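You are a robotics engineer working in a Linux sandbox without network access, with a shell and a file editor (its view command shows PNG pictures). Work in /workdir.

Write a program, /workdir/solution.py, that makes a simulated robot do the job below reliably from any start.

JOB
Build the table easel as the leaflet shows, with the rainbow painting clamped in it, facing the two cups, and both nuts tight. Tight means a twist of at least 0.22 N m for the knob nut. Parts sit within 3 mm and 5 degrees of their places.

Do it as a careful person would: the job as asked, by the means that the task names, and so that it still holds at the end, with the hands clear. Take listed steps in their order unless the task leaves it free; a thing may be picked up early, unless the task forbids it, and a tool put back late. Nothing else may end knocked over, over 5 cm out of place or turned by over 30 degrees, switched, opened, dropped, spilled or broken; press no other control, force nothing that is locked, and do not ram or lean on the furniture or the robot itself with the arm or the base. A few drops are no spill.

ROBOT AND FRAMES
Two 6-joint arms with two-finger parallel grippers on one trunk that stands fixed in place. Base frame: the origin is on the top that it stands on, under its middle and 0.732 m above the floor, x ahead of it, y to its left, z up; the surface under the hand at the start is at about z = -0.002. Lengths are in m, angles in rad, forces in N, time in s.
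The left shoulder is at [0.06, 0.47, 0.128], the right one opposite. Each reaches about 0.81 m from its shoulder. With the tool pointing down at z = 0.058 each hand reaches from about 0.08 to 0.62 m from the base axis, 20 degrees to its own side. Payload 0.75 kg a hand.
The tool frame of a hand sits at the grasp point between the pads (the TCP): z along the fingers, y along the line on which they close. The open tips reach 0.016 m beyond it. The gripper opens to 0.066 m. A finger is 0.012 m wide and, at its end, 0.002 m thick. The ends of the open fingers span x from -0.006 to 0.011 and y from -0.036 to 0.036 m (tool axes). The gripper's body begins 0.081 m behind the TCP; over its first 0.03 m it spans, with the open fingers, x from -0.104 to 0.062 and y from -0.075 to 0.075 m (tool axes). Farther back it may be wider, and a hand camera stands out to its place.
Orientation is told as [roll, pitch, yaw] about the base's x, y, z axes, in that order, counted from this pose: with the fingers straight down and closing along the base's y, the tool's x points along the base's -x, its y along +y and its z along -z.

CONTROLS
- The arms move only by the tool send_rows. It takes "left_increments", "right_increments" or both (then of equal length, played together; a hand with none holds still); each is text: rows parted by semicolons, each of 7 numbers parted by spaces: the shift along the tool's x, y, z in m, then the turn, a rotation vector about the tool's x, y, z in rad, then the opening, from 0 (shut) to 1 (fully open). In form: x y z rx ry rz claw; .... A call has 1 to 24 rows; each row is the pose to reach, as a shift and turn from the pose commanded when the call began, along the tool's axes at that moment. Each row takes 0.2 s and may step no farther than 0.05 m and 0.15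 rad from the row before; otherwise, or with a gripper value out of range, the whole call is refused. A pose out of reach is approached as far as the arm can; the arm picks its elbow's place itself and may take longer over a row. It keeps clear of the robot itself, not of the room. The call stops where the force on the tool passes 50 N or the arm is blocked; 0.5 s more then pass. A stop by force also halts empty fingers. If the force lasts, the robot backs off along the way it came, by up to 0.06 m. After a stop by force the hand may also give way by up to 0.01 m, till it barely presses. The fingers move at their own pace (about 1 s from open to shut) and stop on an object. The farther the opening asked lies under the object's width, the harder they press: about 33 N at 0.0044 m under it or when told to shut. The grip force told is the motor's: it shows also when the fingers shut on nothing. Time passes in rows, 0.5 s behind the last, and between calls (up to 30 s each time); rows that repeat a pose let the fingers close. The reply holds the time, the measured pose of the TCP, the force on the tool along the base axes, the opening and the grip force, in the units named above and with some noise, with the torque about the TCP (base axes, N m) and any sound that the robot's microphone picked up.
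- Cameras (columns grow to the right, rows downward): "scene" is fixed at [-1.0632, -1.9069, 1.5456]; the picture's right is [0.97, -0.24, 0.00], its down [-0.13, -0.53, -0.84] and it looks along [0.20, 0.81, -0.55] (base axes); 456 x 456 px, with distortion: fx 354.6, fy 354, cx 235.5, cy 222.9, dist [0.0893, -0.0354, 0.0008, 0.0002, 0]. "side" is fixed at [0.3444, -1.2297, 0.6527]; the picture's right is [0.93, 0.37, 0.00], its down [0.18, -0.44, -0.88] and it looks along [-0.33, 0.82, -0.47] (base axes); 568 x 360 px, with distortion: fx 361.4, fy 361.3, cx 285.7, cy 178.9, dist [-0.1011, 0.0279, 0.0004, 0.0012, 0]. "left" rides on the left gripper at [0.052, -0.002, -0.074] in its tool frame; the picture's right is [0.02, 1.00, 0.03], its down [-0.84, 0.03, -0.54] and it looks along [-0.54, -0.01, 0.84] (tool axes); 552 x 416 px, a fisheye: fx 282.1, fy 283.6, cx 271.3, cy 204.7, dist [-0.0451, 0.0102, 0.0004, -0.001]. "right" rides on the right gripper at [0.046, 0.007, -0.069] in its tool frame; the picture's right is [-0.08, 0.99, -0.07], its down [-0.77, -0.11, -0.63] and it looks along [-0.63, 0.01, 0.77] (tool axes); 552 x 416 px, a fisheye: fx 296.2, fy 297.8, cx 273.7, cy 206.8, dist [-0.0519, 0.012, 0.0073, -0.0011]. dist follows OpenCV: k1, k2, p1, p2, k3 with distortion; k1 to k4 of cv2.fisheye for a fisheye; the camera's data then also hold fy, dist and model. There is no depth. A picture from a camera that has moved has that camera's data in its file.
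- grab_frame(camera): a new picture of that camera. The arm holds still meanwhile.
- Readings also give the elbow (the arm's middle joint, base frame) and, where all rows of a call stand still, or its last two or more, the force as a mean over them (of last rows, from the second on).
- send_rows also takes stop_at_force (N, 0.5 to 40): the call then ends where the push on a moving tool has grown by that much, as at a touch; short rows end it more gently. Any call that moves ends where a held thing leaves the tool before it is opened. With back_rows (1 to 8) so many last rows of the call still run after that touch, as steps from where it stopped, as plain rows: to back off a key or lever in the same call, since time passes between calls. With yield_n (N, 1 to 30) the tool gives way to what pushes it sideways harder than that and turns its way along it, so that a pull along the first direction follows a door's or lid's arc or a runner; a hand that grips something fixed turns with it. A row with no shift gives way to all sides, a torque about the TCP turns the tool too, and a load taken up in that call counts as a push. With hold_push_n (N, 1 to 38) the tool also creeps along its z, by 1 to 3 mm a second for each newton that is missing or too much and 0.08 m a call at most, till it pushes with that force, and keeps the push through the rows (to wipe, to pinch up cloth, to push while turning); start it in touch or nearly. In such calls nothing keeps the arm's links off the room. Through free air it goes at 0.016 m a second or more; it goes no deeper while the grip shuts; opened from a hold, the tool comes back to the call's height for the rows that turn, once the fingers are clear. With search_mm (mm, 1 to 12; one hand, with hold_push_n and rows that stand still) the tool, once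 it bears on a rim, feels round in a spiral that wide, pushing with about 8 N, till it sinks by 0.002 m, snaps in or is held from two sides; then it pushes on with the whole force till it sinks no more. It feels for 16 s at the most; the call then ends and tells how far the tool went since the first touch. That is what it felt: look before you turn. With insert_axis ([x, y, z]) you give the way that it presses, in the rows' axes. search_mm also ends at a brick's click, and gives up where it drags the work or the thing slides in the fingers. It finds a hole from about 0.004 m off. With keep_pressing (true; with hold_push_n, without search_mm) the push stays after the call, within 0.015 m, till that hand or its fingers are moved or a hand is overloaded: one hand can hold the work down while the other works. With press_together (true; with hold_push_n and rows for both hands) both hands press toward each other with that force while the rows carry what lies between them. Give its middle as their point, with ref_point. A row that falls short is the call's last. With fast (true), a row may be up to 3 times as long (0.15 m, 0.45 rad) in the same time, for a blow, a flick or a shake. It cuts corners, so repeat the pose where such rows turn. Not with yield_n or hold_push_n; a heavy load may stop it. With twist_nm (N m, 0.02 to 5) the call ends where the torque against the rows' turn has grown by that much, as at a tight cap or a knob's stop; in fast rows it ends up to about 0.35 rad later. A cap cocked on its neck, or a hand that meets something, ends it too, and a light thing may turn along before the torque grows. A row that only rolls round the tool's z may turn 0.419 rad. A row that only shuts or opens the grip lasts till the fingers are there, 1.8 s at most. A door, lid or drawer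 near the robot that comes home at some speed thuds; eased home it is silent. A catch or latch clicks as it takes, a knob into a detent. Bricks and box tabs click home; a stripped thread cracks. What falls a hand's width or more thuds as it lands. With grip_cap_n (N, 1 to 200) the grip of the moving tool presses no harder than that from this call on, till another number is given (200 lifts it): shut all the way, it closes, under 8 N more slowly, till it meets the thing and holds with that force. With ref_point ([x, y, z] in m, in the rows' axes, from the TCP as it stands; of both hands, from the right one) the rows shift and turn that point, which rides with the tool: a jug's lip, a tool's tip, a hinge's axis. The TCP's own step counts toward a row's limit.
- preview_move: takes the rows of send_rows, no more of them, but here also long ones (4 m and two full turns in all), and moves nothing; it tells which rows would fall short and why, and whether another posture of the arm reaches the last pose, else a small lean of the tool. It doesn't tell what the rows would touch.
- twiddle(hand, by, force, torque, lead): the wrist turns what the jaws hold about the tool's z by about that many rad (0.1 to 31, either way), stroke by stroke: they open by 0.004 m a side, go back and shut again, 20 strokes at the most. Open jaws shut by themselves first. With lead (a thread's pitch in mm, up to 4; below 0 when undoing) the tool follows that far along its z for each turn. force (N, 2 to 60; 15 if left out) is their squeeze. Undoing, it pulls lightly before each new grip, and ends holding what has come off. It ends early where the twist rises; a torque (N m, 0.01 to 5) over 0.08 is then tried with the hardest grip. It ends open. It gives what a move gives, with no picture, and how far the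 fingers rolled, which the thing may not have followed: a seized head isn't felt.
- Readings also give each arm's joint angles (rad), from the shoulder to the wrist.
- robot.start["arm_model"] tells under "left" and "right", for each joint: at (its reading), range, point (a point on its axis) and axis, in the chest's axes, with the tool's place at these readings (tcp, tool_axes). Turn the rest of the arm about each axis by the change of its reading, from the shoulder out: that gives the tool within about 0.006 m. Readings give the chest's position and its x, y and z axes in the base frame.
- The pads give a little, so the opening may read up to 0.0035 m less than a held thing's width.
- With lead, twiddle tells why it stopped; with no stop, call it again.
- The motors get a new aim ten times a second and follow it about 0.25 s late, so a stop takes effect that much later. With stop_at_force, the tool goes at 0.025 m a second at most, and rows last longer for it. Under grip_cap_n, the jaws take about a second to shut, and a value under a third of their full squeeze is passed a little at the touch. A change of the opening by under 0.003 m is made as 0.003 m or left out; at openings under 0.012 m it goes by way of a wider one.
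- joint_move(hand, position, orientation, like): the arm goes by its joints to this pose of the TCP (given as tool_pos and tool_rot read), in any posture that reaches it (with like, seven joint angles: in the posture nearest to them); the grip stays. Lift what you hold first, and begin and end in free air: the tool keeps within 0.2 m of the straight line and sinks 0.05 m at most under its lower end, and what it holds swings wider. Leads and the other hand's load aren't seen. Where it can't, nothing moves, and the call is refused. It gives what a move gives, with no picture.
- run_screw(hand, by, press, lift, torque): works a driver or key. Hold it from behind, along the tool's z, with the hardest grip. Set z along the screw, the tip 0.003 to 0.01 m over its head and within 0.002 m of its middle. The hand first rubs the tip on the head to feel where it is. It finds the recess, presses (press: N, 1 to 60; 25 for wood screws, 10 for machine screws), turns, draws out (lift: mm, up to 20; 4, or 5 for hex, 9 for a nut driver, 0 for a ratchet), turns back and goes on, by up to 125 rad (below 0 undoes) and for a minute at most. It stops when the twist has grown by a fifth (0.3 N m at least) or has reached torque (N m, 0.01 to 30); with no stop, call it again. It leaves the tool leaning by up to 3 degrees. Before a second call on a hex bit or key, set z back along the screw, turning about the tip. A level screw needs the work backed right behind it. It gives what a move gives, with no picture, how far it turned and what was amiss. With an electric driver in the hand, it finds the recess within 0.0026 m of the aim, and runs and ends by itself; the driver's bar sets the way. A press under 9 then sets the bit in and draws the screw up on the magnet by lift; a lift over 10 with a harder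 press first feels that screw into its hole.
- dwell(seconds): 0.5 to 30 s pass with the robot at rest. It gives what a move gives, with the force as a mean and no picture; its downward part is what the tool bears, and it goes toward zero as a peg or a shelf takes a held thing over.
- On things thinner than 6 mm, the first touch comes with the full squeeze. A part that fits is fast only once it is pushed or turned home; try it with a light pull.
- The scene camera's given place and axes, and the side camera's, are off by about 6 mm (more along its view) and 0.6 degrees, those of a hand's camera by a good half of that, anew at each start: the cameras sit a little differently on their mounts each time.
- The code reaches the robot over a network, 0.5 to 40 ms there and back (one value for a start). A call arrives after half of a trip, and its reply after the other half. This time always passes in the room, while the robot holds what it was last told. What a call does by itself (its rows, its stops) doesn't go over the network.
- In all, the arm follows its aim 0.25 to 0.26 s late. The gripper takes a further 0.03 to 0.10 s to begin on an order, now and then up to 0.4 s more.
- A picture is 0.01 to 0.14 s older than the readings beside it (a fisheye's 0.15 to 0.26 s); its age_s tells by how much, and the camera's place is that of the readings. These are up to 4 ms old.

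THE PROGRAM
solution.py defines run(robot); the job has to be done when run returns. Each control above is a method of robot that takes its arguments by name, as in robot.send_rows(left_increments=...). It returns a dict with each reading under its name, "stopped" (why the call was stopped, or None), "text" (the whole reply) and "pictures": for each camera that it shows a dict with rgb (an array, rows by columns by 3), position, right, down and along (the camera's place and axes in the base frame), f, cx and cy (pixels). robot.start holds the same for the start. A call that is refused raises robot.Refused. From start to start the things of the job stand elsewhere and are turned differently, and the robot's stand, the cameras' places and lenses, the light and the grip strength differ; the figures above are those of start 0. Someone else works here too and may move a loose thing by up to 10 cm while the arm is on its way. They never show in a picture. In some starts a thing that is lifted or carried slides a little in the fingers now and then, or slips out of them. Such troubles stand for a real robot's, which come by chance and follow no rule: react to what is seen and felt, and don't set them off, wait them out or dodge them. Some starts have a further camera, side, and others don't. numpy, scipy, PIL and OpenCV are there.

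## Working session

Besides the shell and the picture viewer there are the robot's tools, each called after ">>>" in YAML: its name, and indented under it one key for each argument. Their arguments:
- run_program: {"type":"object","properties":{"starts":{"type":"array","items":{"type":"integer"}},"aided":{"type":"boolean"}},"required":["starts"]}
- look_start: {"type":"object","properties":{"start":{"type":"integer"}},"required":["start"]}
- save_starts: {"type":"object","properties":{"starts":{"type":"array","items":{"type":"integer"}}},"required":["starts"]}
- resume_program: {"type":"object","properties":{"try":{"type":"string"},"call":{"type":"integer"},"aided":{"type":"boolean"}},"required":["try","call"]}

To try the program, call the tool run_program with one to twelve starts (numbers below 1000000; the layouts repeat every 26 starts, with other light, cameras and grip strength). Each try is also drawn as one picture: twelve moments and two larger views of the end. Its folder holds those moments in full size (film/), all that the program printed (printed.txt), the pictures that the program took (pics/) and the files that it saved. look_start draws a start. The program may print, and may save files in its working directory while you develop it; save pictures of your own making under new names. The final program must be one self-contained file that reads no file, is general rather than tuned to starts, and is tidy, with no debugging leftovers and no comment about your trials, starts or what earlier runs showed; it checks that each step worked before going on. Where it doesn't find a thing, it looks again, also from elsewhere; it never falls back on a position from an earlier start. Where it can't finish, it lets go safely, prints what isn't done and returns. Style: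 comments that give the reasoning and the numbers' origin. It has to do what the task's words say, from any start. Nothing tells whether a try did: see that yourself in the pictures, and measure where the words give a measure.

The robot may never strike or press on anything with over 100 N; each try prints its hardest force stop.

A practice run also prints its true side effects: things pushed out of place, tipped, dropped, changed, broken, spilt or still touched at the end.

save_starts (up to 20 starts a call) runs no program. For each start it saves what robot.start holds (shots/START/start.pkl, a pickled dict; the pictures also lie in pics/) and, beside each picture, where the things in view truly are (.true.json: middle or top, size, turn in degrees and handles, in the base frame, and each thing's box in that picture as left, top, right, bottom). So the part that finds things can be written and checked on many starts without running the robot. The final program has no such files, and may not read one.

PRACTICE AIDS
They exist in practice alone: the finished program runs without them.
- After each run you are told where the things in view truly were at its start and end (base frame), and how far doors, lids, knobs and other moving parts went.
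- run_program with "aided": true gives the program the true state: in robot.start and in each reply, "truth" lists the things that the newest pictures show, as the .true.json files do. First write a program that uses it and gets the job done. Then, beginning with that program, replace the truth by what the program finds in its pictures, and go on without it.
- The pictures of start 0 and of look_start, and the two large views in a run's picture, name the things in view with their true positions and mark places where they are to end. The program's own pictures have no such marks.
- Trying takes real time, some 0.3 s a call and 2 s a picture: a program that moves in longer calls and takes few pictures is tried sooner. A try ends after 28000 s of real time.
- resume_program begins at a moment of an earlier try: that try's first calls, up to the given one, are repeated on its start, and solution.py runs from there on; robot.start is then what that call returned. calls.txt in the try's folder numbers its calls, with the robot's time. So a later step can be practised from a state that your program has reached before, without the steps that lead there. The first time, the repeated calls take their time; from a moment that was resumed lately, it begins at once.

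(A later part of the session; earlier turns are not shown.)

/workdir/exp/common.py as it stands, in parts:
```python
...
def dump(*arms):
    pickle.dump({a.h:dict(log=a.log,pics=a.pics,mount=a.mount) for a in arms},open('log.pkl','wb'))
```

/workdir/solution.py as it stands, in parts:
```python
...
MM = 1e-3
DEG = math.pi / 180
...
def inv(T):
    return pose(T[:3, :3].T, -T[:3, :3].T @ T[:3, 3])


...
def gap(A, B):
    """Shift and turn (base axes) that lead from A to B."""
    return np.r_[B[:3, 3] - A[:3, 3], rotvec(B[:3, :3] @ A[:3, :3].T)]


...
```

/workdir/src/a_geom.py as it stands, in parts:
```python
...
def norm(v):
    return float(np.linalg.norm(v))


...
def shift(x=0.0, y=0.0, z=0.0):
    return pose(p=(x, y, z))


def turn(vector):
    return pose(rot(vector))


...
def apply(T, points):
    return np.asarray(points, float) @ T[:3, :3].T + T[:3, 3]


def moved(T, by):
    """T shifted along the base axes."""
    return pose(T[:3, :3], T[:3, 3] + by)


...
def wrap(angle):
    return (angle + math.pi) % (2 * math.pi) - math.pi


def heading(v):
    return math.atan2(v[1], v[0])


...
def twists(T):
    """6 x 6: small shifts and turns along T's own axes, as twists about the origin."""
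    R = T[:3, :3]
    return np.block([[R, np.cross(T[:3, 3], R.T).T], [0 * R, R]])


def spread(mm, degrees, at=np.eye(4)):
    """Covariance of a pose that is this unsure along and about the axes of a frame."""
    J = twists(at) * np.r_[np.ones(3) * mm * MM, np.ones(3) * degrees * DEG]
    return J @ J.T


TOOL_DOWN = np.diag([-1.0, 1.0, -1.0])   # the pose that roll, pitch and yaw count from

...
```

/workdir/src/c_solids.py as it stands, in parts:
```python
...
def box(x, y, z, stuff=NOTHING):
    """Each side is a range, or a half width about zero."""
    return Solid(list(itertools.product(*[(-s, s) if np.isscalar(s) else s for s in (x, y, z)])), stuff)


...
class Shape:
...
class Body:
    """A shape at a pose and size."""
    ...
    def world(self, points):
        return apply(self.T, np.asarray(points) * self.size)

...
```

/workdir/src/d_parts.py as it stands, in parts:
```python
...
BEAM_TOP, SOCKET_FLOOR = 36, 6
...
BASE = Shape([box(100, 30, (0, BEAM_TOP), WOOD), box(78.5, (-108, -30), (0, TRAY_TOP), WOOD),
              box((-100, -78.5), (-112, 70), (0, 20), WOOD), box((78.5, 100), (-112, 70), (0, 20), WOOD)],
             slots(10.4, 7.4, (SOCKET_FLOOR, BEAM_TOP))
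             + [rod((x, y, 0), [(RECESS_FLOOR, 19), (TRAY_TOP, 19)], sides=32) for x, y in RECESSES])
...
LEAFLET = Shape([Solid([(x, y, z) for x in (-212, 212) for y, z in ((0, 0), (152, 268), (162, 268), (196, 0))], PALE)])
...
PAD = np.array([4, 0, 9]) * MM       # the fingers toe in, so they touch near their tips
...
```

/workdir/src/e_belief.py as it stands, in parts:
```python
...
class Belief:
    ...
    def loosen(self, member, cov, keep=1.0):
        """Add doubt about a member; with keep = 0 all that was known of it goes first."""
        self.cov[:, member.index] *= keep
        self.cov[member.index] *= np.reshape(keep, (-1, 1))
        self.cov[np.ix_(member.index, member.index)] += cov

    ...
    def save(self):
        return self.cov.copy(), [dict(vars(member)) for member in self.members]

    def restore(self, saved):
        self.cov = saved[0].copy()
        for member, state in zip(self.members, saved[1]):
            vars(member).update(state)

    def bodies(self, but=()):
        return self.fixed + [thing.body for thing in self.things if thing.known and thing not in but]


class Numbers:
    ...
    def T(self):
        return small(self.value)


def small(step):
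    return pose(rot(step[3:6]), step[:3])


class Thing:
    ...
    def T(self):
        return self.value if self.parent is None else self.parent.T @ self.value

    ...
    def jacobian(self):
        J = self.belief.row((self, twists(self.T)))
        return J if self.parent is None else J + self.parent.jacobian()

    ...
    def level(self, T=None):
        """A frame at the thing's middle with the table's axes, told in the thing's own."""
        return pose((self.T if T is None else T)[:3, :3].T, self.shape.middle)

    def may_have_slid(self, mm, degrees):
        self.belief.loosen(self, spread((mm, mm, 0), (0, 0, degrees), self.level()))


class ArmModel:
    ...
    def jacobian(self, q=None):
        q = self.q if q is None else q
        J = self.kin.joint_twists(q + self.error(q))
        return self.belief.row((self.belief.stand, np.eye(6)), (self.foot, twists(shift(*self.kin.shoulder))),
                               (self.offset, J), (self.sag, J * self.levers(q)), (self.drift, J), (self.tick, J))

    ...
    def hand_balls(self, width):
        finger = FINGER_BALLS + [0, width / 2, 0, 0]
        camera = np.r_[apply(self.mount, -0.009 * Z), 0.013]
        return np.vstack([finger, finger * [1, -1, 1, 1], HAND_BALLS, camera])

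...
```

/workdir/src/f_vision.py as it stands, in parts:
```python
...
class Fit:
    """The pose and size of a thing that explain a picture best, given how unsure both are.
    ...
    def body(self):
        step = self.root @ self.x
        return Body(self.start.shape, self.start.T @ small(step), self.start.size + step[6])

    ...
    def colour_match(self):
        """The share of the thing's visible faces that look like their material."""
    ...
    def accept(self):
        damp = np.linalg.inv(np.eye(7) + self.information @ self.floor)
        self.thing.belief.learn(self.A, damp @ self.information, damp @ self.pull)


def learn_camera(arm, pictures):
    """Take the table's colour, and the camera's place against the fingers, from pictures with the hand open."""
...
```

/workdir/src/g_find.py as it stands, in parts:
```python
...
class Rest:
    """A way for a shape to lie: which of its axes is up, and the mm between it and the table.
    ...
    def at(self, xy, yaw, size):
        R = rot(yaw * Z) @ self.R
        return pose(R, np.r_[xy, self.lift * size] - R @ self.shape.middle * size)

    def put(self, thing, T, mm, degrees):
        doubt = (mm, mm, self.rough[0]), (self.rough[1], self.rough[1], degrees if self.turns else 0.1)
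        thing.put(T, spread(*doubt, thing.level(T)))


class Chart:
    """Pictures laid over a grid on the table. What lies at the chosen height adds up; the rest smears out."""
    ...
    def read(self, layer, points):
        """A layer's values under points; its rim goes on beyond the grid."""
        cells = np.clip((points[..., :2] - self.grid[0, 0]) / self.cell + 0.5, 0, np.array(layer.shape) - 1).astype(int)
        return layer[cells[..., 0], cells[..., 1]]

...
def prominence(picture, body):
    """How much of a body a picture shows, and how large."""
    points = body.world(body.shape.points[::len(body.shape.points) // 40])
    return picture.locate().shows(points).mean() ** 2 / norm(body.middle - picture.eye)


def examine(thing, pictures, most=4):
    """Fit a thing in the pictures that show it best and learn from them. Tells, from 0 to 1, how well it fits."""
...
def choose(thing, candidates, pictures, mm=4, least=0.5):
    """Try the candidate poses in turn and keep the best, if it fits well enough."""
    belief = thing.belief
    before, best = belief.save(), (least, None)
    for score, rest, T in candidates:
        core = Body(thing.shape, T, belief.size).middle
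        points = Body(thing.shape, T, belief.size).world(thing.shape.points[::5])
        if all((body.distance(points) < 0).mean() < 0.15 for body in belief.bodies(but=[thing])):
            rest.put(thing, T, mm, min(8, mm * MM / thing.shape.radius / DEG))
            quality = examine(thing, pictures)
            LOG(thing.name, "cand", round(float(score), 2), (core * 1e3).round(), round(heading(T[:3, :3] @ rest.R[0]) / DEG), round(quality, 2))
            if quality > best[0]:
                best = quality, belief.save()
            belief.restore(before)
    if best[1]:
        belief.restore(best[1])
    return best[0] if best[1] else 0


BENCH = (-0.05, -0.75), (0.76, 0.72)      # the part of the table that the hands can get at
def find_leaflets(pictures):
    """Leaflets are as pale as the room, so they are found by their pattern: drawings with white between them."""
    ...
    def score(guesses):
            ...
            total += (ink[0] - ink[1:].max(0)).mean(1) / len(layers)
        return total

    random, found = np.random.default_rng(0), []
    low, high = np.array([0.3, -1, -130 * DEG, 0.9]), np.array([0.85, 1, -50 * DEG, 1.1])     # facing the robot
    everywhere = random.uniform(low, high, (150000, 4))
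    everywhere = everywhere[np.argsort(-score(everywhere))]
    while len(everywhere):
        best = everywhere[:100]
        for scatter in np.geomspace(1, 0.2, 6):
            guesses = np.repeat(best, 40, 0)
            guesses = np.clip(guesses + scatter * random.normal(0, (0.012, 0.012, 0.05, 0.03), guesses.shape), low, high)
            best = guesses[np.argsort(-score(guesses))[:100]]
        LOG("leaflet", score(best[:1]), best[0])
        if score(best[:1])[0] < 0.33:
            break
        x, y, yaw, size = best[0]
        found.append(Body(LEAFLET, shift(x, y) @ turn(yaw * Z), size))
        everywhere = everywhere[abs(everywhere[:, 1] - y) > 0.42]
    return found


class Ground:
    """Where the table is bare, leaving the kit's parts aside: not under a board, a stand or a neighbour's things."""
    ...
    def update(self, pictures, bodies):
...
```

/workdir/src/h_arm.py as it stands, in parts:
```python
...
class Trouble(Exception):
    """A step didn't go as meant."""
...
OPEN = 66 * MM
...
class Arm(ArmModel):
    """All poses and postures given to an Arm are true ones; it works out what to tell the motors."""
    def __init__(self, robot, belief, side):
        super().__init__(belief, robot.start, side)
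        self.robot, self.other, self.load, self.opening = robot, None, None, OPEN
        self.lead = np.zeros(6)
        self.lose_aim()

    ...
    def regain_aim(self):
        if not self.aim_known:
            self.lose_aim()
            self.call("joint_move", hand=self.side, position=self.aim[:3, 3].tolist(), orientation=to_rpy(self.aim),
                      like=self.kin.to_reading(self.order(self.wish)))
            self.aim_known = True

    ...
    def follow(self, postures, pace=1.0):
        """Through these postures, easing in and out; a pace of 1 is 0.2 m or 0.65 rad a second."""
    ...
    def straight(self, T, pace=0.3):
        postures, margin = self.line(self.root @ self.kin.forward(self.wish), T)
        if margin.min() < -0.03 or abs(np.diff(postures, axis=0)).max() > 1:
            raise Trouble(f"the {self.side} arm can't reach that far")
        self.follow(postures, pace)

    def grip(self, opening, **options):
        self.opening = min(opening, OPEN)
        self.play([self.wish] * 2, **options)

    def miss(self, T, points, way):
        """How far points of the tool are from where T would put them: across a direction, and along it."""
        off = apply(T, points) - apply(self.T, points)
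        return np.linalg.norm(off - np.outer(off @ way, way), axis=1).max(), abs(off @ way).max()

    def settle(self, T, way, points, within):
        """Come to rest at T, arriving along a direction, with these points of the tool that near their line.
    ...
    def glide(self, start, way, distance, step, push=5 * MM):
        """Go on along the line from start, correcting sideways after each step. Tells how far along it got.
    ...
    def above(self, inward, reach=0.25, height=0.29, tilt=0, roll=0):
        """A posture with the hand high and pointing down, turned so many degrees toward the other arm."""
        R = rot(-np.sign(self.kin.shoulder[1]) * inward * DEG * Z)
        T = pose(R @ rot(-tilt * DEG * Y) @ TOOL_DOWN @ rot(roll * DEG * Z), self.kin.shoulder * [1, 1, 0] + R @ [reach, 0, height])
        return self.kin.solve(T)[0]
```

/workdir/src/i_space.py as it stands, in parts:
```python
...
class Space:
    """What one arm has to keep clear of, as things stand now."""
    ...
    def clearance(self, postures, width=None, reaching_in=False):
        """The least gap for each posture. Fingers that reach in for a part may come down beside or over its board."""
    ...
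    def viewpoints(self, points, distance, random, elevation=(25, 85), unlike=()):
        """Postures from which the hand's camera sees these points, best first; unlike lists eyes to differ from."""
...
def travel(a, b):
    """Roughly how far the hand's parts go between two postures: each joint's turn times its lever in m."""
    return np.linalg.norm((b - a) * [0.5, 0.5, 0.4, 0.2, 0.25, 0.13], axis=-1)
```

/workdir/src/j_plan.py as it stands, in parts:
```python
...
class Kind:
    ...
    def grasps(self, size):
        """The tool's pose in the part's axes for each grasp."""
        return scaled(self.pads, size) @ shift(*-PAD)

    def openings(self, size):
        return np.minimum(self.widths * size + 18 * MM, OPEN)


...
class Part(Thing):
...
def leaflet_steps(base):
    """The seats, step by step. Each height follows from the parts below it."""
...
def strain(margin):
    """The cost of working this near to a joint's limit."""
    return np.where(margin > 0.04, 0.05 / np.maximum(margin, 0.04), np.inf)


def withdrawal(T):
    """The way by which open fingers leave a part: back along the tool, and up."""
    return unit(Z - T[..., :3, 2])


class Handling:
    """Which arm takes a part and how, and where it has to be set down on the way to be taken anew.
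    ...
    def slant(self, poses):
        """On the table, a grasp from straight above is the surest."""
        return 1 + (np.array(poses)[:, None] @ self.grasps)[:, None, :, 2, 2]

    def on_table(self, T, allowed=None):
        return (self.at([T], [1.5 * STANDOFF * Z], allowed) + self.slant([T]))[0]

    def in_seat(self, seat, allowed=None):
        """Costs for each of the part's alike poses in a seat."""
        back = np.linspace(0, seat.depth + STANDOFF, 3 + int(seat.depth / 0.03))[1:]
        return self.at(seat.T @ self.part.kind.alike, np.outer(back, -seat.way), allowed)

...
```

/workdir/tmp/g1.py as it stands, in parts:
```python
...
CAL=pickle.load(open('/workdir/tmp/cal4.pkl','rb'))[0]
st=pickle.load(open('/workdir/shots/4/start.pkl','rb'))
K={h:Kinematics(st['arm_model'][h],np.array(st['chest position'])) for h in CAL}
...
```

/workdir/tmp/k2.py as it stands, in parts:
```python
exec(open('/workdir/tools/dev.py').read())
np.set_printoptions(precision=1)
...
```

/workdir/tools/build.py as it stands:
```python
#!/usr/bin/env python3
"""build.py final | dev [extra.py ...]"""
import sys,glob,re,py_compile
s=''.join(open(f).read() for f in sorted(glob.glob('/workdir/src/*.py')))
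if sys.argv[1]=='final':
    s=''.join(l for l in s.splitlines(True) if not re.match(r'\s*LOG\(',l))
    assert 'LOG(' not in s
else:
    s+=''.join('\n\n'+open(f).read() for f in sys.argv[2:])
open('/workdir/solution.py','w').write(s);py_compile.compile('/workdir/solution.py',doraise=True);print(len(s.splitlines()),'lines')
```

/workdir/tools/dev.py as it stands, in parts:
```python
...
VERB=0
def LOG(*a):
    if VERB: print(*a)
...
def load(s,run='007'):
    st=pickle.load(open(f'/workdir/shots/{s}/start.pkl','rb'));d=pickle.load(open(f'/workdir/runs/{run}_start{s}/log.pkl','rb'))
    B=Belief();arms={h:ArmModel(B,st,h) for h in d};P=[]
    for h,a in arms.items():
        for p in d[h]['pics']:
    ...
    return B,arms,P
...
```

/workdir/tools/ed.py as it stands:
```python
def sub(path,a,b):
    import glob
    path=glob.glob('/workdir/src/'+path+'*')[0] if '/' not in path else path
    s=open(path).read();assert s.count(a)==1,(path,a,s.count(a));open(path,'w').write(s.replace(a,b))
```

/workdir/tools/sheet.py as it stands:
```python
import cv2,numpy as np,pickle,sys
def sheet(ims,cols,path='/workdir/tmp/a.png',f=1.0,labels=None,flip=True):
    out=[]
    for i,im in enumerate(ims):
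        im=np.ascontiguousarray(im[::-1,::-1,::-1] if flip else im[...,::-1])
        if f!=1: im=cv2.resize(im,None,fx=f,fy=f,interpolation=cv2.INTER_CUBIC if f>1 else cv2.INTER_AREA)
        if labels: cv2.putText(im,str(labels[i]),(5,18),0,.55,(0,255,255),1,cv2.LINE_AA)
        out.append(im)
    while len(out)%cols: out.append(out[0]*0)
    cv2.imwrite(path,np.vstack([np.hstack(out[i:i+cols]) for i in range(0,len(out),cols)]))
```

```bash
cd /workdir && cat > tmp/p1.py <<'E'
exec(open('/workdir/tools/dev.py').read())
class R: start=pickle.load(open('/workdir/shots/4/start.pkl','rb'))
B=Belief();arms=[Arm(R,B,h) for h in('left','right')];arms[0].other,arms[1].other=arms[::-1];G=Ground()
B.growth.value=np.array([float(sys.argv[1])])
B.fixed=[Body(MAST,np.eye(4)),Body(WALL,np.eye(4)),Body(LEAFLET,shift(.45,0)@turn(-Z*90*DEG))]+[Body(s,shift(*a.kin.shoulder[:2])) for a in arms for s in(ARM_PLATE,ARM_COLUMN)]
base=Part(B,KINDS['base']);seats=sum(leaflet_steps(base),[]);parts=[Part(B,s.kind) for s in seats]
print(' '*16,' '.join('%-11s'%s.kind.name for s in seats))
for x,y,yaw in eval(sys.argv[2]):
    base.put(shift(x,y)@turn(yaw*DEG*Z),np.eye(6));o=[];t0=time.time()
    for p in parts: p.known=False
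    for s,p in zip(seats,parts):
        H=Handling(p,arms,G);r=p.kind.rests[0];T=r.at((0,0),0,B.size)@H.grasps
        ok=np.array([[(apply(t,b[:,:3])[:,2]-b[:,3]).min()>.0015 for t in T] for b in [a.hand_balls(OPEN) for a in arms]])
        c=H.in_seat(s,np.where(ok,0,np.inf)).min(0)+H.holding+1+T[:,2,2]
        o.append('%4.1f/%4.1f  '%tuple(c.min(1)))
        if len(sys.argv)>3:
            for a in(0,1):
                g=c[a].argmin();print(p.name,a,round(c[a,g],1),'pad',p.kind.pads[g][:3,3]*1e3,'z',H.grasps[g][:3,2],'x',H.grasps[g][:3,0],np.isfinite(c[a]).sum())
        p.put(s.T,np.eye(6))
    print('%.2f %5.2f %4d'%(x,y,yaw),' '.join(o),round(time.time()-t0))
E
export OMP_NUM_THREADS=1 OPENBLAS_NUM_THREADS=1; python tmp/p1.py 0 "[(.25,0,-90)]" v > tmp/o1.txt & python tmp/p1.py .07 "[(x,0,a) for a in (-90,90) for x in (.17,.21,.25,.29,.33,.37)]+[(.25,y,-90) for y in (-.15,-.1,-.05,.05)]+[(.25,0,a) for a in (-135,-120,-105,0)]"; wait; cat tmp/o1.txt
```

```text
                 upright     upright     foot rail   peg         peg         ledge       painting    clamp bar   head rail   nut         nut         cup         cup        
0.17  0.00  -90  0.3/ 0.4    inf/ 0.3    2.7/ 2.5    0.3/ inf    inf/ 0.3    2.4/ 2.4    0.4/ 0.3    0.5/ 0.5    0.7/ 0.7    0.5/ 0.7    0.7/ 0.5    inf/ inf    inf/ inf   2
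0.21  0.00  -90  0.2/ 0.3    inf/ 0.2    2.4/ 2.3    0.3/ inf    inf/ 0.3    2.3/ 2.3    0.4/ 0.3    0.3/ 0.3    0.7/ 0.7    0.5/ 0.7    0.7/ 0.5    0.9/ inf    inf/ 0.9   2
0.25  0.00  -90  0.2/ 0.2    inf/ 0.2    2.3/ 2.3    0.3/ inf    inf/ 0.3    2.2/ 2.2    0.3/ 0.3    0.4/ 0.4    0.6/ 0.6    0.5/ 0.8    0.8/ 0.5    0.4/ 0.4    0.4/ 0.4   2
0.29  0.00  -90  0.2/ 0.2    inf/ 0.2    2.2/ 2.2    0.3/ inf    inf/ 0.3    2.2/ 2.2    0.3/ 0.3    0.6/ 0.6    0.7/ 0.7    0.6/ 0.8    0.8/ 0.6    0.3/ 0.3    0.3/ 0.3   2
0.33  0.00  -90  0.1/ 0.2    inf/ 0.1    2.2/ 2.2    0.3/ inf    inf/ 0.3    2.2/ 2.2    0.4/ 0.4    0.6/ 0.6    0.8/ 0.8    0.6/ 0.9    0.9/ 0.6    0.3/ 0.3    0.3/ 0.3   2
0.37  0.00  -90  0.1/ 0.2    inf/ 0.1    2.2/ 2.2    0.3/ inf    inf/ 0.3    2.1/ 2.1    0.7/ 0.7    0.8/ 0.8    0.8/ 0.8    0.6/ 0.9    0.9/ 0.6    0.3/ 0.3    0.3/ 0.3   2
0.17  0.00   90  0.4/ 0.3    0.3/ inf    2.7/ 2.5    inf/ 0.3    0.3/ inf    2.4/ 2.4    0.4/ 0.3    0.4/ 0.4    0.7/ 0.7    0.7/ 0.5    0.5/ 0.7    0.4/ 0.3    0.3/ 0.4   2
0.21  0.00   90  0.3/ 0.2    0.2/ inf    2.4/ 2.3    inf/ 0.3    0.3/ inf    2.3/ 2.3    0.3/ 0.3    0.4/ 0.4    0.7/ 0.7    0.7/ 0.5    0.5/ 0.7    0.5/ 0.3    0.3/ 0.5   2
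0.25  0.00   90  0.2/ 0.2    0.2/ inf    2.3/ 2.3    inf/ 0.3    0.3/ inf    2.2/ 2.2    0.3/ 0.3    0.5/ 0.6    0.6/ 0.6    0.8/ 0.5    0.5/ 0.8    0.9/ 0.3    0.3/ 1.1   2
0.29  0.00   90  0.2/ 0.2    0.2/ inf    2.2/ 2.2    inf/ 0.3    0.3/ inf    2.2/ 2.2    0.4/ 0.4    0.6/ 0.8    0.7/ 0.7    0.8/ 0.6    0.6/ 0.8    inf/ 0.5    0.5/ inf   2
0.33  0.00   90  0.2/ 0.1    0.1/ inf    2.2/ 2.2    inf/ 0.3    0.3/ inf    2.2/ 2.2    0.8/ 0.8    0.8/ 0.8    0.8/ 0.8    0.9/ 0.6    0.6/ 0.9    inf/ inf    inf/ inf   2
0.37  0.00   90  0.2/ 0.1    0.1/ inf    2.2/ 2.2    inf/ 0.3    0.3/ inf    2.1/ 2.1    inf/ inf    0.9/ 0.9    0.8/ 0.8    0.9/ 0.6    0.6/ 0.9    inf/ inf    inf/ inf   2
0.25 -0.15  -90  0.2/ 0.2    inf/ 0.2    2.4/ 2.1    0.4/ 0.3    inf/ 0.3    2.4/ 2.1    inf/ 0.2    1.0/ 0.2    1.2/ 0.5    0.8/ 0.5    inf/ 0.5    0.7/ 0.4    inf/ 0.4   2
0.25 -0.10  -90  0.2/ 0.2    inf/ 0.2    2.4/ 2.2    0.3/ 0.4    inf/ 0.3    2.3/ 2.1    inf/ 0.2    0.9/ 0.2    0.9/ 0.5    0.7/ 0.6    inf/ 0.5    0.4/ 0.4    inf/ 0.3   2
0.25 -0.05  -90  0.2/ 0.2    inf/ 0.2    2.4/ 2.2    0.3/ inf    inf/ 0.3    2.3/ 2.2    0.5/ 0.2    0.6/ 0.2    0.8/ 0.6    0.6/ 0.6    0.9/ 0.5    0.3/ 0.4    0.5/ 0.4   2
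0.25  0.05  -90  0.2/ 0.2    inf/ 0.2    2.3/ 2.3    0.3/ inf    inf/ 0.3    2.2/ 2.3    0.3/ 0.5    0.2/ 0.6    0.6/ 0.8    0.5/ 0.9    0.6/ 0.6    0.4/ 0.5    0.4/ 0.3   2
0.25  0.00 -135  0.1/ 0.2    inf/ 0.2    2.2/ 2.2    0.4/ inf    0.7/ 0.3    2.1/ 2.2    0.3/ 0.3    0.7/ 0.5    0.9/ 0.6    0.7/ 0.8    0.7/ 0.5    0.4/ 1.4    0.4/ 0.4   2
0.25  0.00 -120  0.1/ 0.6    inf/ 0.3    2.1/ inf    0.3/ inf    inf/ 0.3    2.1/ 3.1    0.3/ 0.4    0.6/ 0.5    0.7/ 0.8    0.6/ 0.8    0.7/ 0.5    0.4/ 0.4    0.4/ 0.3   2
0.25  0.00 -105  0.1/ 0.6    inf/ 0.4    2.2/ inf    0.3/ inf    inf/ 0.3    2.1/ 3.1    0.3/ 0.3    0.5/ 0.5    0.7/ 0.8    0.6/ 0.8    0.8/ 0.5    0.4/ 0.4    0.4/ 0.3   2
0.25  0.00    0  0.6/ 0.6    inf/ inf    inf/ inf    0.8/ 0.8    0.5/ 0.5    inf/ inf    1.3/ 0.3    1.2/ 0.9    0.9/ 0.9    0.7/ 0.7    0.7/ 0.7    inf/ 0.4    inf/ 0.4   2
                 upright     upright     foot rail   peg         peg         ledge       painting    clamp bar   head rail   nut         nut         cup         cup        
upright 0 0.2 pad [  0.   0. 115.] z [-0.97  0.   -0.26] x [-0.26  0.    0.97] 36
upright 1 0.2 pad [  0.   0. 115.] z [-1.  0.  0.] x [-0.  0. -1.] 29
upright 0 inf pad [  0.   0. 100.] z [0. 0. 1.] x [ 1. -0.  0.] 0
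upright 1 0.2 pad [  0.   0. 115.] z [-0.97  0.   -0.26] x [-0.26  0.    0.97] 36
foot rail 0 2.4 pad [66.   0.   3.5] z [-0.71  0.   -0.71] x [-0.71  0.    0.71] 8
foot rail 1 2.4 pad [66.   0.   3.5] z [-0.71  0.   -0.71] x [-0.71  0.    0.71] 8
peg 0 0.3 pad [  1.   0. -13.] z [-0.97  0.    0.26] x [0.26 0.   0.97] 13
peg 1 inf pad [  1.   0. -13.] z [0. 0. 1.] x [1. 0. 0.] 0
peg 0 inf pad [  1.   0. -13.] z [0. 0. 1.] x [1. 0. 0.] 0
peg 1 0.3 pad [  1.   0. -13.] z [-0.97  0.    0.26] x [0.26 0.   0.97] 13
ledge 0 2.2 pad [-56.    1.5  25. ] z [ 0.87  0.   -0.5 ] x [-0.5   0.   -0.87] 6
ledge 1 2.2 pad [56.   1.5 25. ] z [-0.87  0.   -0.5 ] x [ 0.5   0.   -0.87] 6
painting 0 0.3 pad [ 0.  0. 40.] z [ 0.26  0.   -0.97] x [0.97 0.   0.26] 8
painting 1 0.3 pad [ 0.  0. 40.] z [-0.26  0.   -0.97] x [-0.97  0.    0.26] 8
clamp bar 0 0.3 pad [  0. -13.   5.] z [ 0.26  0.   -0.97] x [0.97 0.   0.26] 43
clamp bar 1 0.3 pad [  0. -13.   5.] z [-0.26  0.   -0.97] x [-0.97  0.    0.26] 47
head rail 0 0.7 pad [0.  0.  3.3] z [ 0.26 -0.   -0.97] x [ 0.97 -0.    0.26] 58
head rail 1 0.7 pad [0.  0.  3.3] z [ 0.26 -0.   -0.97] x [ 0.97 -0.    0.26] 56
nut 0 0.5 pad [0.  0.  2.5] z [ 0.26 -0.   -0.97] x [ 0.97 -0.    0.26] 132
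nut 1 0.8 pad [0.  0.  2.5] z [ 0.71 -0.   -0.71] x [ 0.71 -0.    0.71] 60
nut 0 0.9 pad [0.  0.  2.5] z [ 0.71 -0.   -0.71] x [ 0.71 -0.    0.71] 60
nut 1 0.5 pad [0.  0.  2.5] z [ 0.26 -0.   -0.97] x [ 0.97 -0.    0.26] 132
cup 0 0.4 pad [ 0.  0. 20.] z [ 0.26 -0.   -0.97] x [ 0.97 -0.    0.26] 60
cup 1 0.4 pad [ 0.  0. 20.] z [ 0.26 -0.   -0.97] x [ 0.97 -0.    0.26] 24
cup 0 0.4 pad [ 0.  0. 20.] z [ 0.26 -0.   -0.97] x [ 0.97 -0.    0.26] 24
cup 1 0.4 pad [ 0.  0. 20.] z [ 0.26 -0.   -0.97] x [ 0.97 -0.    0.26] 60
0.25  0.00  -90  0.2/ 0.2    inf/ 0.2    2.4/ 2.4    0.3/ inf    inf/ 0.3    2.2/ 2.2    0.3/ 0.3    0.3/ 0.3    0.7/ 0.7    0.5/ 0.8    0.9/ 0.5    0.4/ 0.4    0.4/ 0.4   2
```

```bash
cd /workdir && cat > src/k_look.py <<'E'


# ----------------------------------------------------------------------------
# Moving about and looking
# ----------------------------------------------------------------------------

PAIRS = ("upright", "nut", "cup", "peg")
PARKED = -20       # degrees: turned outward, an arm is out of the other's way
# Inward turn, reach, height, tilt and roll of the first pictures: a near ring and a far one. The hands
# stay as high as they start, and roll so that the fingers don't hide the same things each time.
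SURVEY = ([(inward, 0.2, 0.28, -20, roll) for inward, roll in ((-35, 0), (10, 20), (50, -20), (92, 0))]
          + [(inward, 0.33, 0.29, -3, roll) for inward, roll in ((80, 20), (55, -20), (28, 20), (0, -20), (-28, 0))])


class Bench:
    """The robot at its table, and all that it knows of what lies there."""

    def __init__(self, robot):
        self.belief, self.ground, self.random = Belief(), Ground(), np.random.default_rng(0)
        self.arms = [Arm(robot, self.belief, side) for side in ("left", "right")]
        self.arms[1].other, self.arms[0].other = self.arms
        self.parts = [Part(self.belief, kind) for kind in KINDS.values() for _ in range(1 + (kind.name in PAIRS))]
        self.base = self.parts[0]
        self.belief.fixed = [Body(shape, shift(*arm.kin.shoulder[:2])) for arm in self.arms for shape in (ARM_PLATE, ARM_COLUMN)]
        self.belief.fixed += [Body(MAST, np.eye(4)), Body(WALL, np.eye(4))]

    def go(self, arm, posture):
        arm.regain_aim()
        for margin in (20 * MM, 12 * MM, 5 * MM):
            path = Space(arm, self.ground).path(arm.posture, posture, margin, self.random)
            if path:
                arm.trim = np.zeros(6)
                return arm.follow(path, 0.7 if arm.load else 1)
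        raise Trouble(f"the {arm.side} arm finds no clear way")

    def park(self, arm):
        if travel(arm.posture, arm.above(PARKED)) > 0.1:
            self.go(arm, arm.above(PARKED))

    def view(self, points, distance, arms=None, **wishes):
        """A picture of these points, taken by the nearer free hand that can get at them."""
        free = arms or [arm for arm in self.arms if not arm.load]
        for arm in sorted(free, key=lambda arm: norm(points.mean(0) - arm.kin.shoulder)):
            if not arm.other.load:
                self.park(arm.other)
            for posture in Space(arm, self.ground).viewpoints(points, distance, self.random, **wishes)[:1]:
                self.go(arm, posture)
                if arm.opening < OPEN:
                    arm.grip(OPEN)
                return arm.picture()
        raise Trouble("no hand finds a place to look from")

    def track(self, picture, part, slack=((0.1, 0.05), (3, 3))):
        """Fit a part where it is thought to be; failing that, allow for ever more movement (mm, degrees).

        Tells how well it fits, or None if the picture shows too little of it.
        """
        before, best = self.belief.save(), (0, None)
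        for i, (mm, degrees) in enumerate(slack):
            part.may_have_moved(mm, degrees)
            fit = Fit(picture, part)
            if fit.count < 12 and i == 0:
                return None
            # The least movement that explains the picture is the likeliest.
            quality = fit.quality and fit.quality * fit.colour_match() - 0.04 * i - 0.1 * max(0, norm(fit.x) - 4)
            LOG("  fit", part.name, mm, fit.count, round(quality, 2), round(norm(fit.x), 1), level=2)
            if quality > best[0]:
                fit.accept()
                best = quality, self.belief.save()
            self.belief.restore(before)
            if quality > 0.8:
                break
        if best[0] > 0.5:
            self.belief.restore(best[1])
        return best[0]

    def review(self, picture, but=()):
        """Fit the large parts nearby: they tell where the camera is."""
        for part in self.parts:
            if part.known and part not in but and part is not picture.arm.other.load and prominence(picture, part.body) > 0.5:
                self.track(picture, part)

    def detect(self, part, pictures, low=BENCH[0], high=BENCH[1], least=0.58):
        chart = Chart(pictures, np.maximum(low, BENCH[0]), np.minimum(high, BENCH[1]))
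        candidates = [c for rest in part.kind.rests for c in chart.candidates(rest, self.belief.size, 8)]
        return choose(part, sorted(candidates, key=lambda c: -c[0])[:12], pictures, least=least)

    def survey(self):
        """Find everything, and learn the arms' errors from seeing the same parts in many postures."""
        for arm in self.arms:
            self.park(arm)
        pictures = []
        for arm in self.arms:
            for place in SURVEY:
                self.go(arm, arm.above(*place))
                pictures.append(arm.picture())
            learn_camera(arm, pictures[-len(SURVEY):])
        # Till the errors are known the pictures disagree by centimetres, so the base is sought in each alone.
        rest, unlearnt = self.base.kind.rests[0], self.belief.cov.copy()
        candidates = [c for picture in pictures for c in Chart([picture], *BENCH, 6 * MM).candidates(rest, 1, 2)]
        if not choose(self.base, sorted(candidates, key=lambda c: -c[0])[:8], pictures, mm=30):
            raise Trouble("the base is nowhere to be seen")
        # That first step was too large for a linear filter: keep where it led, but learn the certainty anew.
        self.belief.cov = unlearnt
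        rest.put(self.base, self.base.T, 30, 8)
        examine(self.base, pictures, 10)
        self.belief.fixed += find_leaflets(pictures)
        for part in self.parts[1:]:
            self.detect(part, pictures)
        self.ground.update(pictures, self.belief.bodies())
        for arm in self.arms:
            eyes = []
            for _ in range(4):
                picture = self.view(self.base.body.world(BASE.sparse), 0.22, [arm], unlike=eyes)
                self.review(picture)
                eyes.append(picture.eye)

    def inspect(self, part):
        """Look at a loose part from close by. If it has been moved, or was never found, search for it."""
        if part.known:
            middle, distance = part.body.middle, 0.1 + part.shape.radius
            picture = self.view(part.body.world(part.shape.sparse), distance, elevation=(45, 85))
            self.review(picture, but=[part])
            # From afar a part's two ends can be mixed up, so other poses get their chance too.
            quality = self.track(picture, part) or 0
            if self.detect(part, [picture], middle[:2] - 0.06, middle[:2] + 0.06, max(0.6, quality + 0.04)) or quality > 0.6:
                return
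            LOG("lost", part.name, quality)
        self.search(part)

    def search(self, part):
        """Look round where the part was last, then all over the table."""
        places = [np.array([x, y, 0]) for y in np.linspace(-0.56, 0.56, 6) for x in (0.13, 0.35, 0.57)]
        last = part.body.middle * [1, 1, 0]
        places = [last] * 3 * part.known + sorted(places, key=lambda place: norm(place - last))
        part.known, pictures = False, []
        for place in places:
            patch = place + 0.1 * np.array([[x, y, 0.2] for x in (-1, 0, 1) for y in (-1, 0, 1)])
            try:
                pictures.append(self.view(patch, 0.24, elevation=(50, 88), unlike=[p.eye for p in pictures[-2:]]))
            except Trouble:
                continue
            self.review(pictures[-1])
            if self.detect(part, pictures[-3:], place[:2] - 0.25, place[:2] + 0.25):
                return
        raise Trouble(f"a {part.name} is nowhere to be seen")
E
cat > src/l_hand.py <<'E'


# ----------------------------------------------------------------------------
# Taking, setting down and fitting parts
# ----------------------------------------------------------------------------

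IN_HAND = ((0.7, 0.7), (5, 8), (8, 30))      # mm and degrees by which a held part may have slid


class Fitter(Bench):

    def take(self, arm, part, grasp):
        """Close a hand on a part, looking at it twice more on the way in."""
        size = self.belief.size
        hold, opening = part.kind.grasps(size)[grasp], part.kind.openings(size)[grasp]
        out = withdrawal(part.T @ hold)
        LOG("take", arm.side, part.name, part.kind.pads[grasp][:3, 3] * 1e3, hold[:3, 2], hold[:3, 0])
        self.park(arm.other)
        arm.grip(opening)
        self.go(arm, arm.postures(moved(part.T @ hold, STANDOFF * out))[0])
        near = 18 * MM      # from here the tips still pass over the part
        for _ in range(2):
            picture = arm.picture()
            self.review(picture, but=[part])
            quality = self.track(picture, part)
            if quality is not None and quality < 0.4:
                raise Trouble(f"the {part.name} is no longer where it was")
            start = moved(part.T @ hold, near * out)
            if max(arm.miss(start, [PAD], out)) > 2 * MM:
                arm.settle(start, -out, [PAD], 1 * MM)
        gone = arm.glide(start, -out, near, 6 * MM, push=4 * MM)
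        if gone > near - 3 * MM:
            arm.grip(0)
        LOG("gone", round(gone * 1e3, 1), "width", arm.width)
        # The pads give by up to 3.5 mm.
        if not -4.5 * MM < arm.width - part.kind.widths[grasp] * size < 2 * MM:
            self.let_go(arm, opening)
            raise Trouble(f"the fingers didn't close on the {part.name}")
        # Closing centres the part between the pads and squares it to them.
        pad = hold @ shift(*PAD)
        actual = pad @ small(gap(np.eye(4), inv(part.T @ pad) @ arm.T @ shift(*PAD)) * [1, 0, 1, 0, 1, 0])
        part.put(arm.T @ shift(*PAD) @ inv(actual), spread((1.5, 0.3, 1.5), (1.5, 2, 1), actual), arm)
        arm.load, arm.release = part, opening

    def lift(self, arm):
        arm.straight(moved(arm.T, 1.5 * STANDOFF * Z))
        self.check_hold(arm)

    def check_hold(self, arm, picture=None):
        picture = picture or arm.picture()
        self.review(picture, but=[arm.load])
        return self.track(picture, arm.load, IN_HAND)

    def let_go(self, arm, opening):
        """Open the hand and draw it back."""
        arm.load = None
        arm.wish = arm.posture      # take the push off first, or the hand would spring forward
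        arm.grip(opening)
        arm.straight(moved(arm.T, STANDOFF * withdrawal(arm.T)), 0.2)

    def set_down(self, arm, T):
        part = arm.load
        self.go(arm, arm.postures(moved(T, 1.5 * STANDOFF * Z) @ inv(part.value))[0])
        self.check_hold(arm)
        start = moved(T, 10 * MM * Z) @ inv(part.value)
        arm.settle(start, -Z, [PAD], 2 * MM)
        arm.glide(start, -Z, 11 * MM, 4 * MM, push=3 * MM)
        Rest(part.shape, T[2, :3]).put(part, T, 3, 3)
        self.let_go(arm, arm.release)

    def fetch(self, seats):
        """Take up the part, with the grasp, that suits one of these seats best. Tells the arm and the seat."""
        kind = seats[0].kind
        loose = [part for part in self.parts if part.kind is kind and not part.seat]
        if not any(part.known for part in loose):
            self.search(loose[0])
        # Of two alike parts, the one farther in goes first, and to the seat that is farther from them both.
        part = min((part for part in loose if part.known), key=lambda part: abs(part.T[1, 3]))
        seat = max(seats, key=lambda seat: sum(norm(gap(seat.T, other.T)[:3]) for other in loose if other is not part))
        for _ in range(5):
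            self.inspect(part)
            handling = Handling(part, self.arms, self.ground)
            here = handling.on_table(part.T) + handling.holding
            finish = handling.in_seat(seat).min(0)
            poses, spots = handling.spots(self.random)
            onward = handling.onward(spots, finish)
            for _ in range(2):
                onward = np.minimum(onward, handling.onward(spots, (spots + onward[:, None, None]).min(0)))
            direct, by_table = here + finish, here + spots + onward[:, None, None]
            LOG("fetch", part.name, "direct", direct.min(), "by table", by_table.min(), "here", here.min(), "finish", finish.min())
            if np.isfinite(direct.min()) and direct.min() <= by_table.min():
                a, grasp = np.unravel_index(direct.argmin(), direct.shape)
                self.take(self.arms[a], part, grasp)
                self.lift(self.arms[a])
                return self.arms[a], seat
            self.shift_part(handling, poses, by_table)
        raise Trouble(f"no grasp of the {part.name} suits its place")

    def shift_part(self, handling, poses, costs):
        """Carry a part to the cheapest of these spots at which the hand has room."""
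        for k in np.argsort(costs.min((1, 2)))[:60]:
            checked = costs[k] + handling.on_table(poses[k], costs[k]) / 100
            if checked.min() < costs[k].min() + 1:
                a, grasp = np.unravel_index(checked.argmin(), checked.shape)
                self.take(self.arms[a], handling.part, grasp)
                self.lift(self.arms[a])
                return self.set_down(self.arms[a], poses[k])
        raise Trouble(f"the {handling.part.name} can't be taken where it lies")

    def doubt(self, part, way):
        """How unsure it is, across the way in, where a held part's guides are against the base."""
        J = part.jacobian() - self.base.jacobian()
        across = [(np.eye(3) - np.outer(way, way)) @ twists(shift(*-point))[:3] @ J for point in part.body.world(part.kind.guides)]
        return max(math.sqrt(np.trace(A @ self.belief.cov @ A.T)) for A in across)

    def insert(self, arm, seat):
        """Bring the held part into its seat, and keep hold of it."""
        part, space = arm.load, Space(arm, self.ground, but=[arm.load])
        stages = np.array([moved(seat.T, -back * seat.way) for back in np.linspace(0, seat.depth + STANDOFF, 6)])
        postures, margin = arm.postures(stages[:, None] @ part.kind.alike @ inv(part.value))
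        gaps = np.min([space.clearance(stage, arm.release, reaching_in=True) for stage in postures], 0)
        costs = strain(margin.min(0) + 0.03) + np.where(gaps > 0, 1 * MM / (abs(gaps) + 0.2 * MM), np.inf)
        if not np.isfinite(costs.min()):
            raise Trouble(f"as it is held now, the {part.name} can't be put in")
        same, lead_in = part.kind.alike[costs.argmin()], 5 * MM

        def start():
            return moved(seat.T, -(seat.depth + lead_in) * seat.way) @ same @ inv(part.value)

        self.go(arm, postures[-1, costs.argmin()])
        for attempt in range(4):
            self.check_hold(arm)
            guides = apply(part.value, part.kind.guides * self.belief.size)
            across, along = arm.miss(start(), guides, seat.way)
            LOG("insert miss", round(across * 1e3, 1), round(along * 1e3, 1), "doubt", round(self.doubt(part, seat.way) * 1e3, 2))
            if across < 0.8 * MM and along < 3 * MM:
                break
            arm.settle(start(), seat.way, guides, 0.5 * MM)
        line, total = start(), seat.depth + lead_in
        gone = arm.glide(line, seat.way, min(total, 14 * MM), 2.5 * MM)
        if gone > 13 * MM:
            gone = arm.glide(line, seat.way, total + 1 * MM, 8 * MM)
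        LOG("inserted", round(gone * 1e3, 1), "of", round(total * 1e3, 1))
        return total - gone
E
cat > src/m_job.py <<'E'


# ----------------------------------------------------------------------------
# The job
# ----------------------------------------------------------------------------

FOOTPRINT = Shape([box(100, (-112, 70), (0, BEAM_TOP))], step=12 * MM)
# Where the beam should stand for both hands to reach every seat (m ahead of the robot), going by the
# grasp planner: with the cups toward the robot, and with the cups away from it.
STANDS = ((-90 * DEG, 0.22, 0.29), (90 * DEG, 0.19, 0.26))


class Job(Fitter):

    def __init__(self, robot):
        super().__init__(robot)
        self.steps = leaflet_steps(self.base)

    def misplacement(self, places):
        """0 for the best place (x, y, yaw) of the base, 1 at the edge of those that will do."""
        x, y, yaw = np.moveaxis(places, -1, 0)
        return np.min([np.linalg.norm([(2 * x - near - far) / (far - near), y / 0.05, wrap(yaw - facing) / (20 * DEG)], axis=0)
                       for facing, near, far in STANDS], 0)

    def base_route(self):
        """Poses through which to slide the base to a good place, past the boards and as few parts as can be."""
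        chart, size, base = self.ground.chart, self.belief.size, self.base
        points = np.dstack([chart.grid, np.full(chart.grid.shape[:2], 10 * MM)])
        fixed = np.min([self.ground.clutter] + [body.distance(points) for body in self.belief.fixed], 0)
        fixed -= ndimage.distance_transform_edt(fixed <= 0) * chart.cell
        loose = [part for part in self.parts[1:] if part.known and not part.seat]
        layers = [fixed] + [part.body.distance(points * [1, 1, 0] + part.body.middle * Z) for part in loose]
        rim = FOOTPRINT.points[FOOTPRINT.points[:, 2] == 0] @ [size, size * 1j, 0]
        now = np.r_[base.T[:2, 3], heading(base.T[:3, 0])]

        def along(routes):
            corners = np.concatenate([np.tile(now, (len(routes), 1, 1)), routes.reshape(-1, 3, 3)], 1)
            return np.concatenate([np.linspace(corners[:, i], corners[:, i + 1], 7, axis=1) for i in range(3)], 1)

        def cost(routes):
            places = along(routes)
            swept = (places[..., :2] @ [1, 1j])[..., None] + rim * np.exp(1j * places[..., 2:])
            cells = np.stack([swept.real, swept.imag], -1)
            gaps = np.array([chart.read(layer, cells).min(2) for layer in layers])
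            lack = np.maximum(np.minimum(gaps[:, :, :1] - 2 * MM, 12 * MM) - gaps, 0).max(2)
            length = abs(np.diff(swept, axis=1)).max(2).sum(1)
            return lack[0] / (3 * MM) + (lack[1:] > 0).sum(0) + 2 * self.misplacement(places[:, -1]) ** 2 + 3 * length, lack

        facing, near, far = self.random.choice(STANDS, 1500).T
        ends = np.c_[self.random.uniform(near, far), 0 * near, now[2] + wrap(facing - now[2])]
        shares = np.sort(np.c_[self.random.uniform(size=(len(ends), 3, 2)), np.ones((len(ends), 3, 1))]).transpose(0, 2, 1)
        routes = (now + shares * (ends - now)[:, None]).reshape(-1, 9)
        route = seek(lambda routes: cost(routes)[0], routes, [0.04, 0.04, 0.2] * 2 + [0.02, 0.02, 0.1], self.random)
        LOG("route", now, route, cost(route[None])[0], cost(route[None])[1].ravel() * 1e3)
        return ([shift(x, y) @ turn(yaw * Z) for x, y, yaw in along(route[None])[0]],
                [part for part, lack in zip(loose, cost(route[None])[1][1:, 0]) if lack > 0])

    def place_base(self):
        """The tops of the uprights are within both hands' reach only with the base near the robot and square to it."""
        for _ in range(12):
            if self.misplacement(np.r_[self.base.T[:2, 3], heading(self.base.T[:3, 0])]) < 1.2:
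                return
            route, in_the_way = self.base_route()
            if in_the_way:
                self.inspect(in_the_way[0])
                handling = Handling(in_the_way[0], self.arms, self.ground)
                poses, spots = handling.spots(self.random, [Body(FOOTPRINT, T, 1.3 * self.belief.size) for T in route[::2]])
                self.shift_part(handling, poses, spots + handling.on_table(handling.part.T) + handling.holding)
            else:
                self.slide_base(route)
        raise Trouble("the base can't be brought within reach")

    def slide_base(self, route):
        """Slide the base by a side rail, as far along the route as one grasp allows."""
        handling = Handling(self.base, self.arms, self.ground)
        costs = np.maximum.accumulate(handling.at(route, [0 * Z]) + handling.slant(route) + handling.holding)
        last = np.isfinite(costs.min((1, 2))).sum() - 1
        if last < 1:
            raise Trouble("no hand can get hold of the base")
        a, grasp = np.unravel_index(costs[last].argmin(), costs[last].shape)
        arm = self.arms[a]
        self.take(arm, self.base, grasp)
        hold = inv(route[0]) @ arm.T
        arm.follow(arm.postures(np.array(route[:last + 1]) @ hold)[0], 0.25)
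        self.base.kind.rests[0].put(self.base, route[last], 6, 4)
        self.let_go(arm, arm.release)
        self.inspect(self.base)

    def fit(self, seats):
        arm, seat = self.fetch(seats)
        part = arm.load
        self.insert(arm, seat)
        part.put(part.T, spread(2, 1), self.base)
        part.seat, seat.part = seat, part
        self.let_go(arm, arm.release)
E
python - <<'E'
import sys;sys.path.insert(0,'/workdir/tools')
from ed import sub
sub('e_','''    def may_have_slid(self, mm, degrees):
        self.belief.loosen(self, spread((mm, mm, 0), (0, 0, degrees), self.level()))
''','''    def may_have_moved(self, mm, degrees):
        """A loose thing slides on the table, a held one between the pads; a fitted one may shift any way."""
        if self.parent is None:
            doubt = spread((mm, mm, 0), (0, 0, degrees), self.level())
        elif isinstance(self.parent, ArmModel):
            doubt = spread((mm, 0, mm), (degrees / 6, degrees, degrees / 10), inv(self.value) @ shift(*PAD))
        else:
            doubt = spread(mm / 2, degrees / 2, self.level())
        self.belief.loosen(self, doubt)
''')
sub('a_','''TOOL_DOWN = np.diag''','''def seek(cost, guesses, scatter, random):
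    """Random search for the least cost: keep the best guesses, scatter ever more closely about them."""
    for share in np.geomspace(1, 0.1, 8):
        best = guesses[np.argsort(cost(guesses))[:60]]
        guesses = np.vstack([best, np.repeat(best, 25, 0) + share * random.normal(0, scatter, (25 * len(best), len(scatter)))])
    return guesses[cost(guesses).argmin()]


TOOL_DOWN = np.diag''')
sub('g_','''        best = everywhere[:100]
        for scatter in np.geomspace(1, 0.2, 6):
            guesses = np.repeat(best, 40, 0)
            guesses = np.clip(guesses + scatter * random.normal(0, (0.012, 0.012, 0.05, 0.03), guesses.shape), low, high)
            best = guesses[np.argsort(-score(guesses))[:100]]
        LOG("leaflet", score(best[:1]), best[0])
        if score(best[:1])[0] < 0.33:
            break
        x, y, yaw, size = best[0]
''','''        best = seek(lambda guesses: -score(guesses.clip(low, high)), everywhere[:100], (0.015, 0.015, 0.06, 0.03), random).clip(low, high)
        LOG("leaflet", score(best[None]), best)
        if score(best[None])[0] < 0.35:
            break
        x, y, yaw, size = best
''')
sub('g_','round(quality, 2))\n','round(quality, 2), level=2)\n')
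sub('h_','''        self.lead = np.zeros(6)
''','''        self.release, self.lead = OPEN, np.zeros(6)
''')
sub('/workdir/tools/dev.py','def LOG(*a):','def LOG(*a,level=1):')
E
cat > tools/hooks.py <<'E'
# ---- development hooks (not part of the final program)
import pickle,os,sys,time,traceback,io
np.set_printoptions(precision=2,suppress=True,linewidth=200)
DEV=dict(calls=0,pic=0,t0=time.time(),log=None,truth={},pending=None,clock=0)
def LOG(*a,level=1):
    if DEV['log'] is None: DEV['log']=open('log.txt','w')
    print('%d|%4d'%(level,DEV['calls']),*a,file=DEV['log'],flush=True)
    if level==0: print(*a)
class Proxy:
    def __init__(s,r): s.r=r;s.start=r.start;s.Refused=r.Refused
    def __getattr__(s,n):
        def f(**k):
            DEV['calls']+=1;o=getattr(s.r,n)(**k);DEV['reply']=o;DEV['clock']=o.get('clock',DEV['clock'])
            if n=='grab_frame': DEV['truth']=o.get('truth') or []
            else:
                x=[l for l in o['text'].split('\n') if not l.startswith(('left_','right_','chest','clock','truth')) and l.strip()]
                if x: LOG('SAID',n,x,o['stopped'])
            return o
        return f
def _globals():
    G={id(v):k for k,v in globals().items() if isinstance(v,Shape)};G.update({id(v):'KINDS[%r]'%k for k,v in KINDS.items()});return G
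def snapshot(obj,path):
    G=_globals()
    class P(pickle.Pickler):
        def persistent_id(s,o):
            if isinstance(o,Proxy): return 'DEV["robot"]'
            if isinstance(o,type) and globals().get(o.__name__) is o: return o.__name__
            return G.get(id(o))
    P(open(path,'wb')).dump(obj)
def unsnap(path):
    class U(pickle.Unpickler):
        def persistent_load(s,k): return eval(k)
    return U(open(path,'rb')).load()
def flush_pic():
    """Save the last picture with the state after it was used."""
    if DEV['pending']:
        n,p,tr=DEV['pending'];DEV['pending']=None;job=DEV['job'];c,rgb,g=p.cache,p.rgb,job.ground
        p.cache,p.rgb,job.ground={},rgb.astype(np.uint8),None
        snapshot((p,job,tr),'st/p%03d.pkl'%n);p.cache,p.rgb,job.ground=c,rgb,g
_pic,_call=Arm.picture,Arm.call
def picture(s):
    flush_pic();p=_pic(s);DEV['pic']+=1;LOG('PIC',DEV['pic'],s.side);DEV['pending']=(DEV['pic'],p,DEV['truth']);return p
def call(s,*a,**k): flush_pic();return _call(s,*a,**k)
Arm.picture,Arm.call=picture,call
def mark(name):
    job=DEV['job'];flush_pic();job.ground.chart.pictures=[]
    snapshot((job,DEV['calls'],DEV['pic']),'st/c%04d.pkl'%DEV['calls']);LOG('MARK',name,'real',round(time.time()-DEV['t0']),'cpu',round(time.process_time()),'clock',DEV['clock'])
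def begin(robot):
    os.makedirs('st',exist_ok=True);DEV['robot']=Proxy(robot)
    if RESUME and robot.start.get('clock',1)>0: DEV['job'],DEV['calls'],DEV['pic']=unsnap(RESUME)
    else: DEV['job']=Job(DEV['robot'])
    return DEV['job']
RESUME=None
E
cat > exp/j1.py <<'E'
def run(robot):
    job=begin(robot)
    try:
        if not job.base.known: job.survey()
        mark('surveyed');LOG([p.name for p in job.parts if not p.known],level=0)
        job.place_base()
        for seats in job.steps[:2]:
            while [s for s in seats if not s.part]:
                mark(seats[0].kind.name);job.fit([s for s in seats if not s.part])
        mark('end')
    except Exception: LOG(traceback.format_exc()[-900:],level=0)
    flush_pic()
E
tools/build.py dev tools/hooks.py exp/j1.py
```

```text
2087 lines
```

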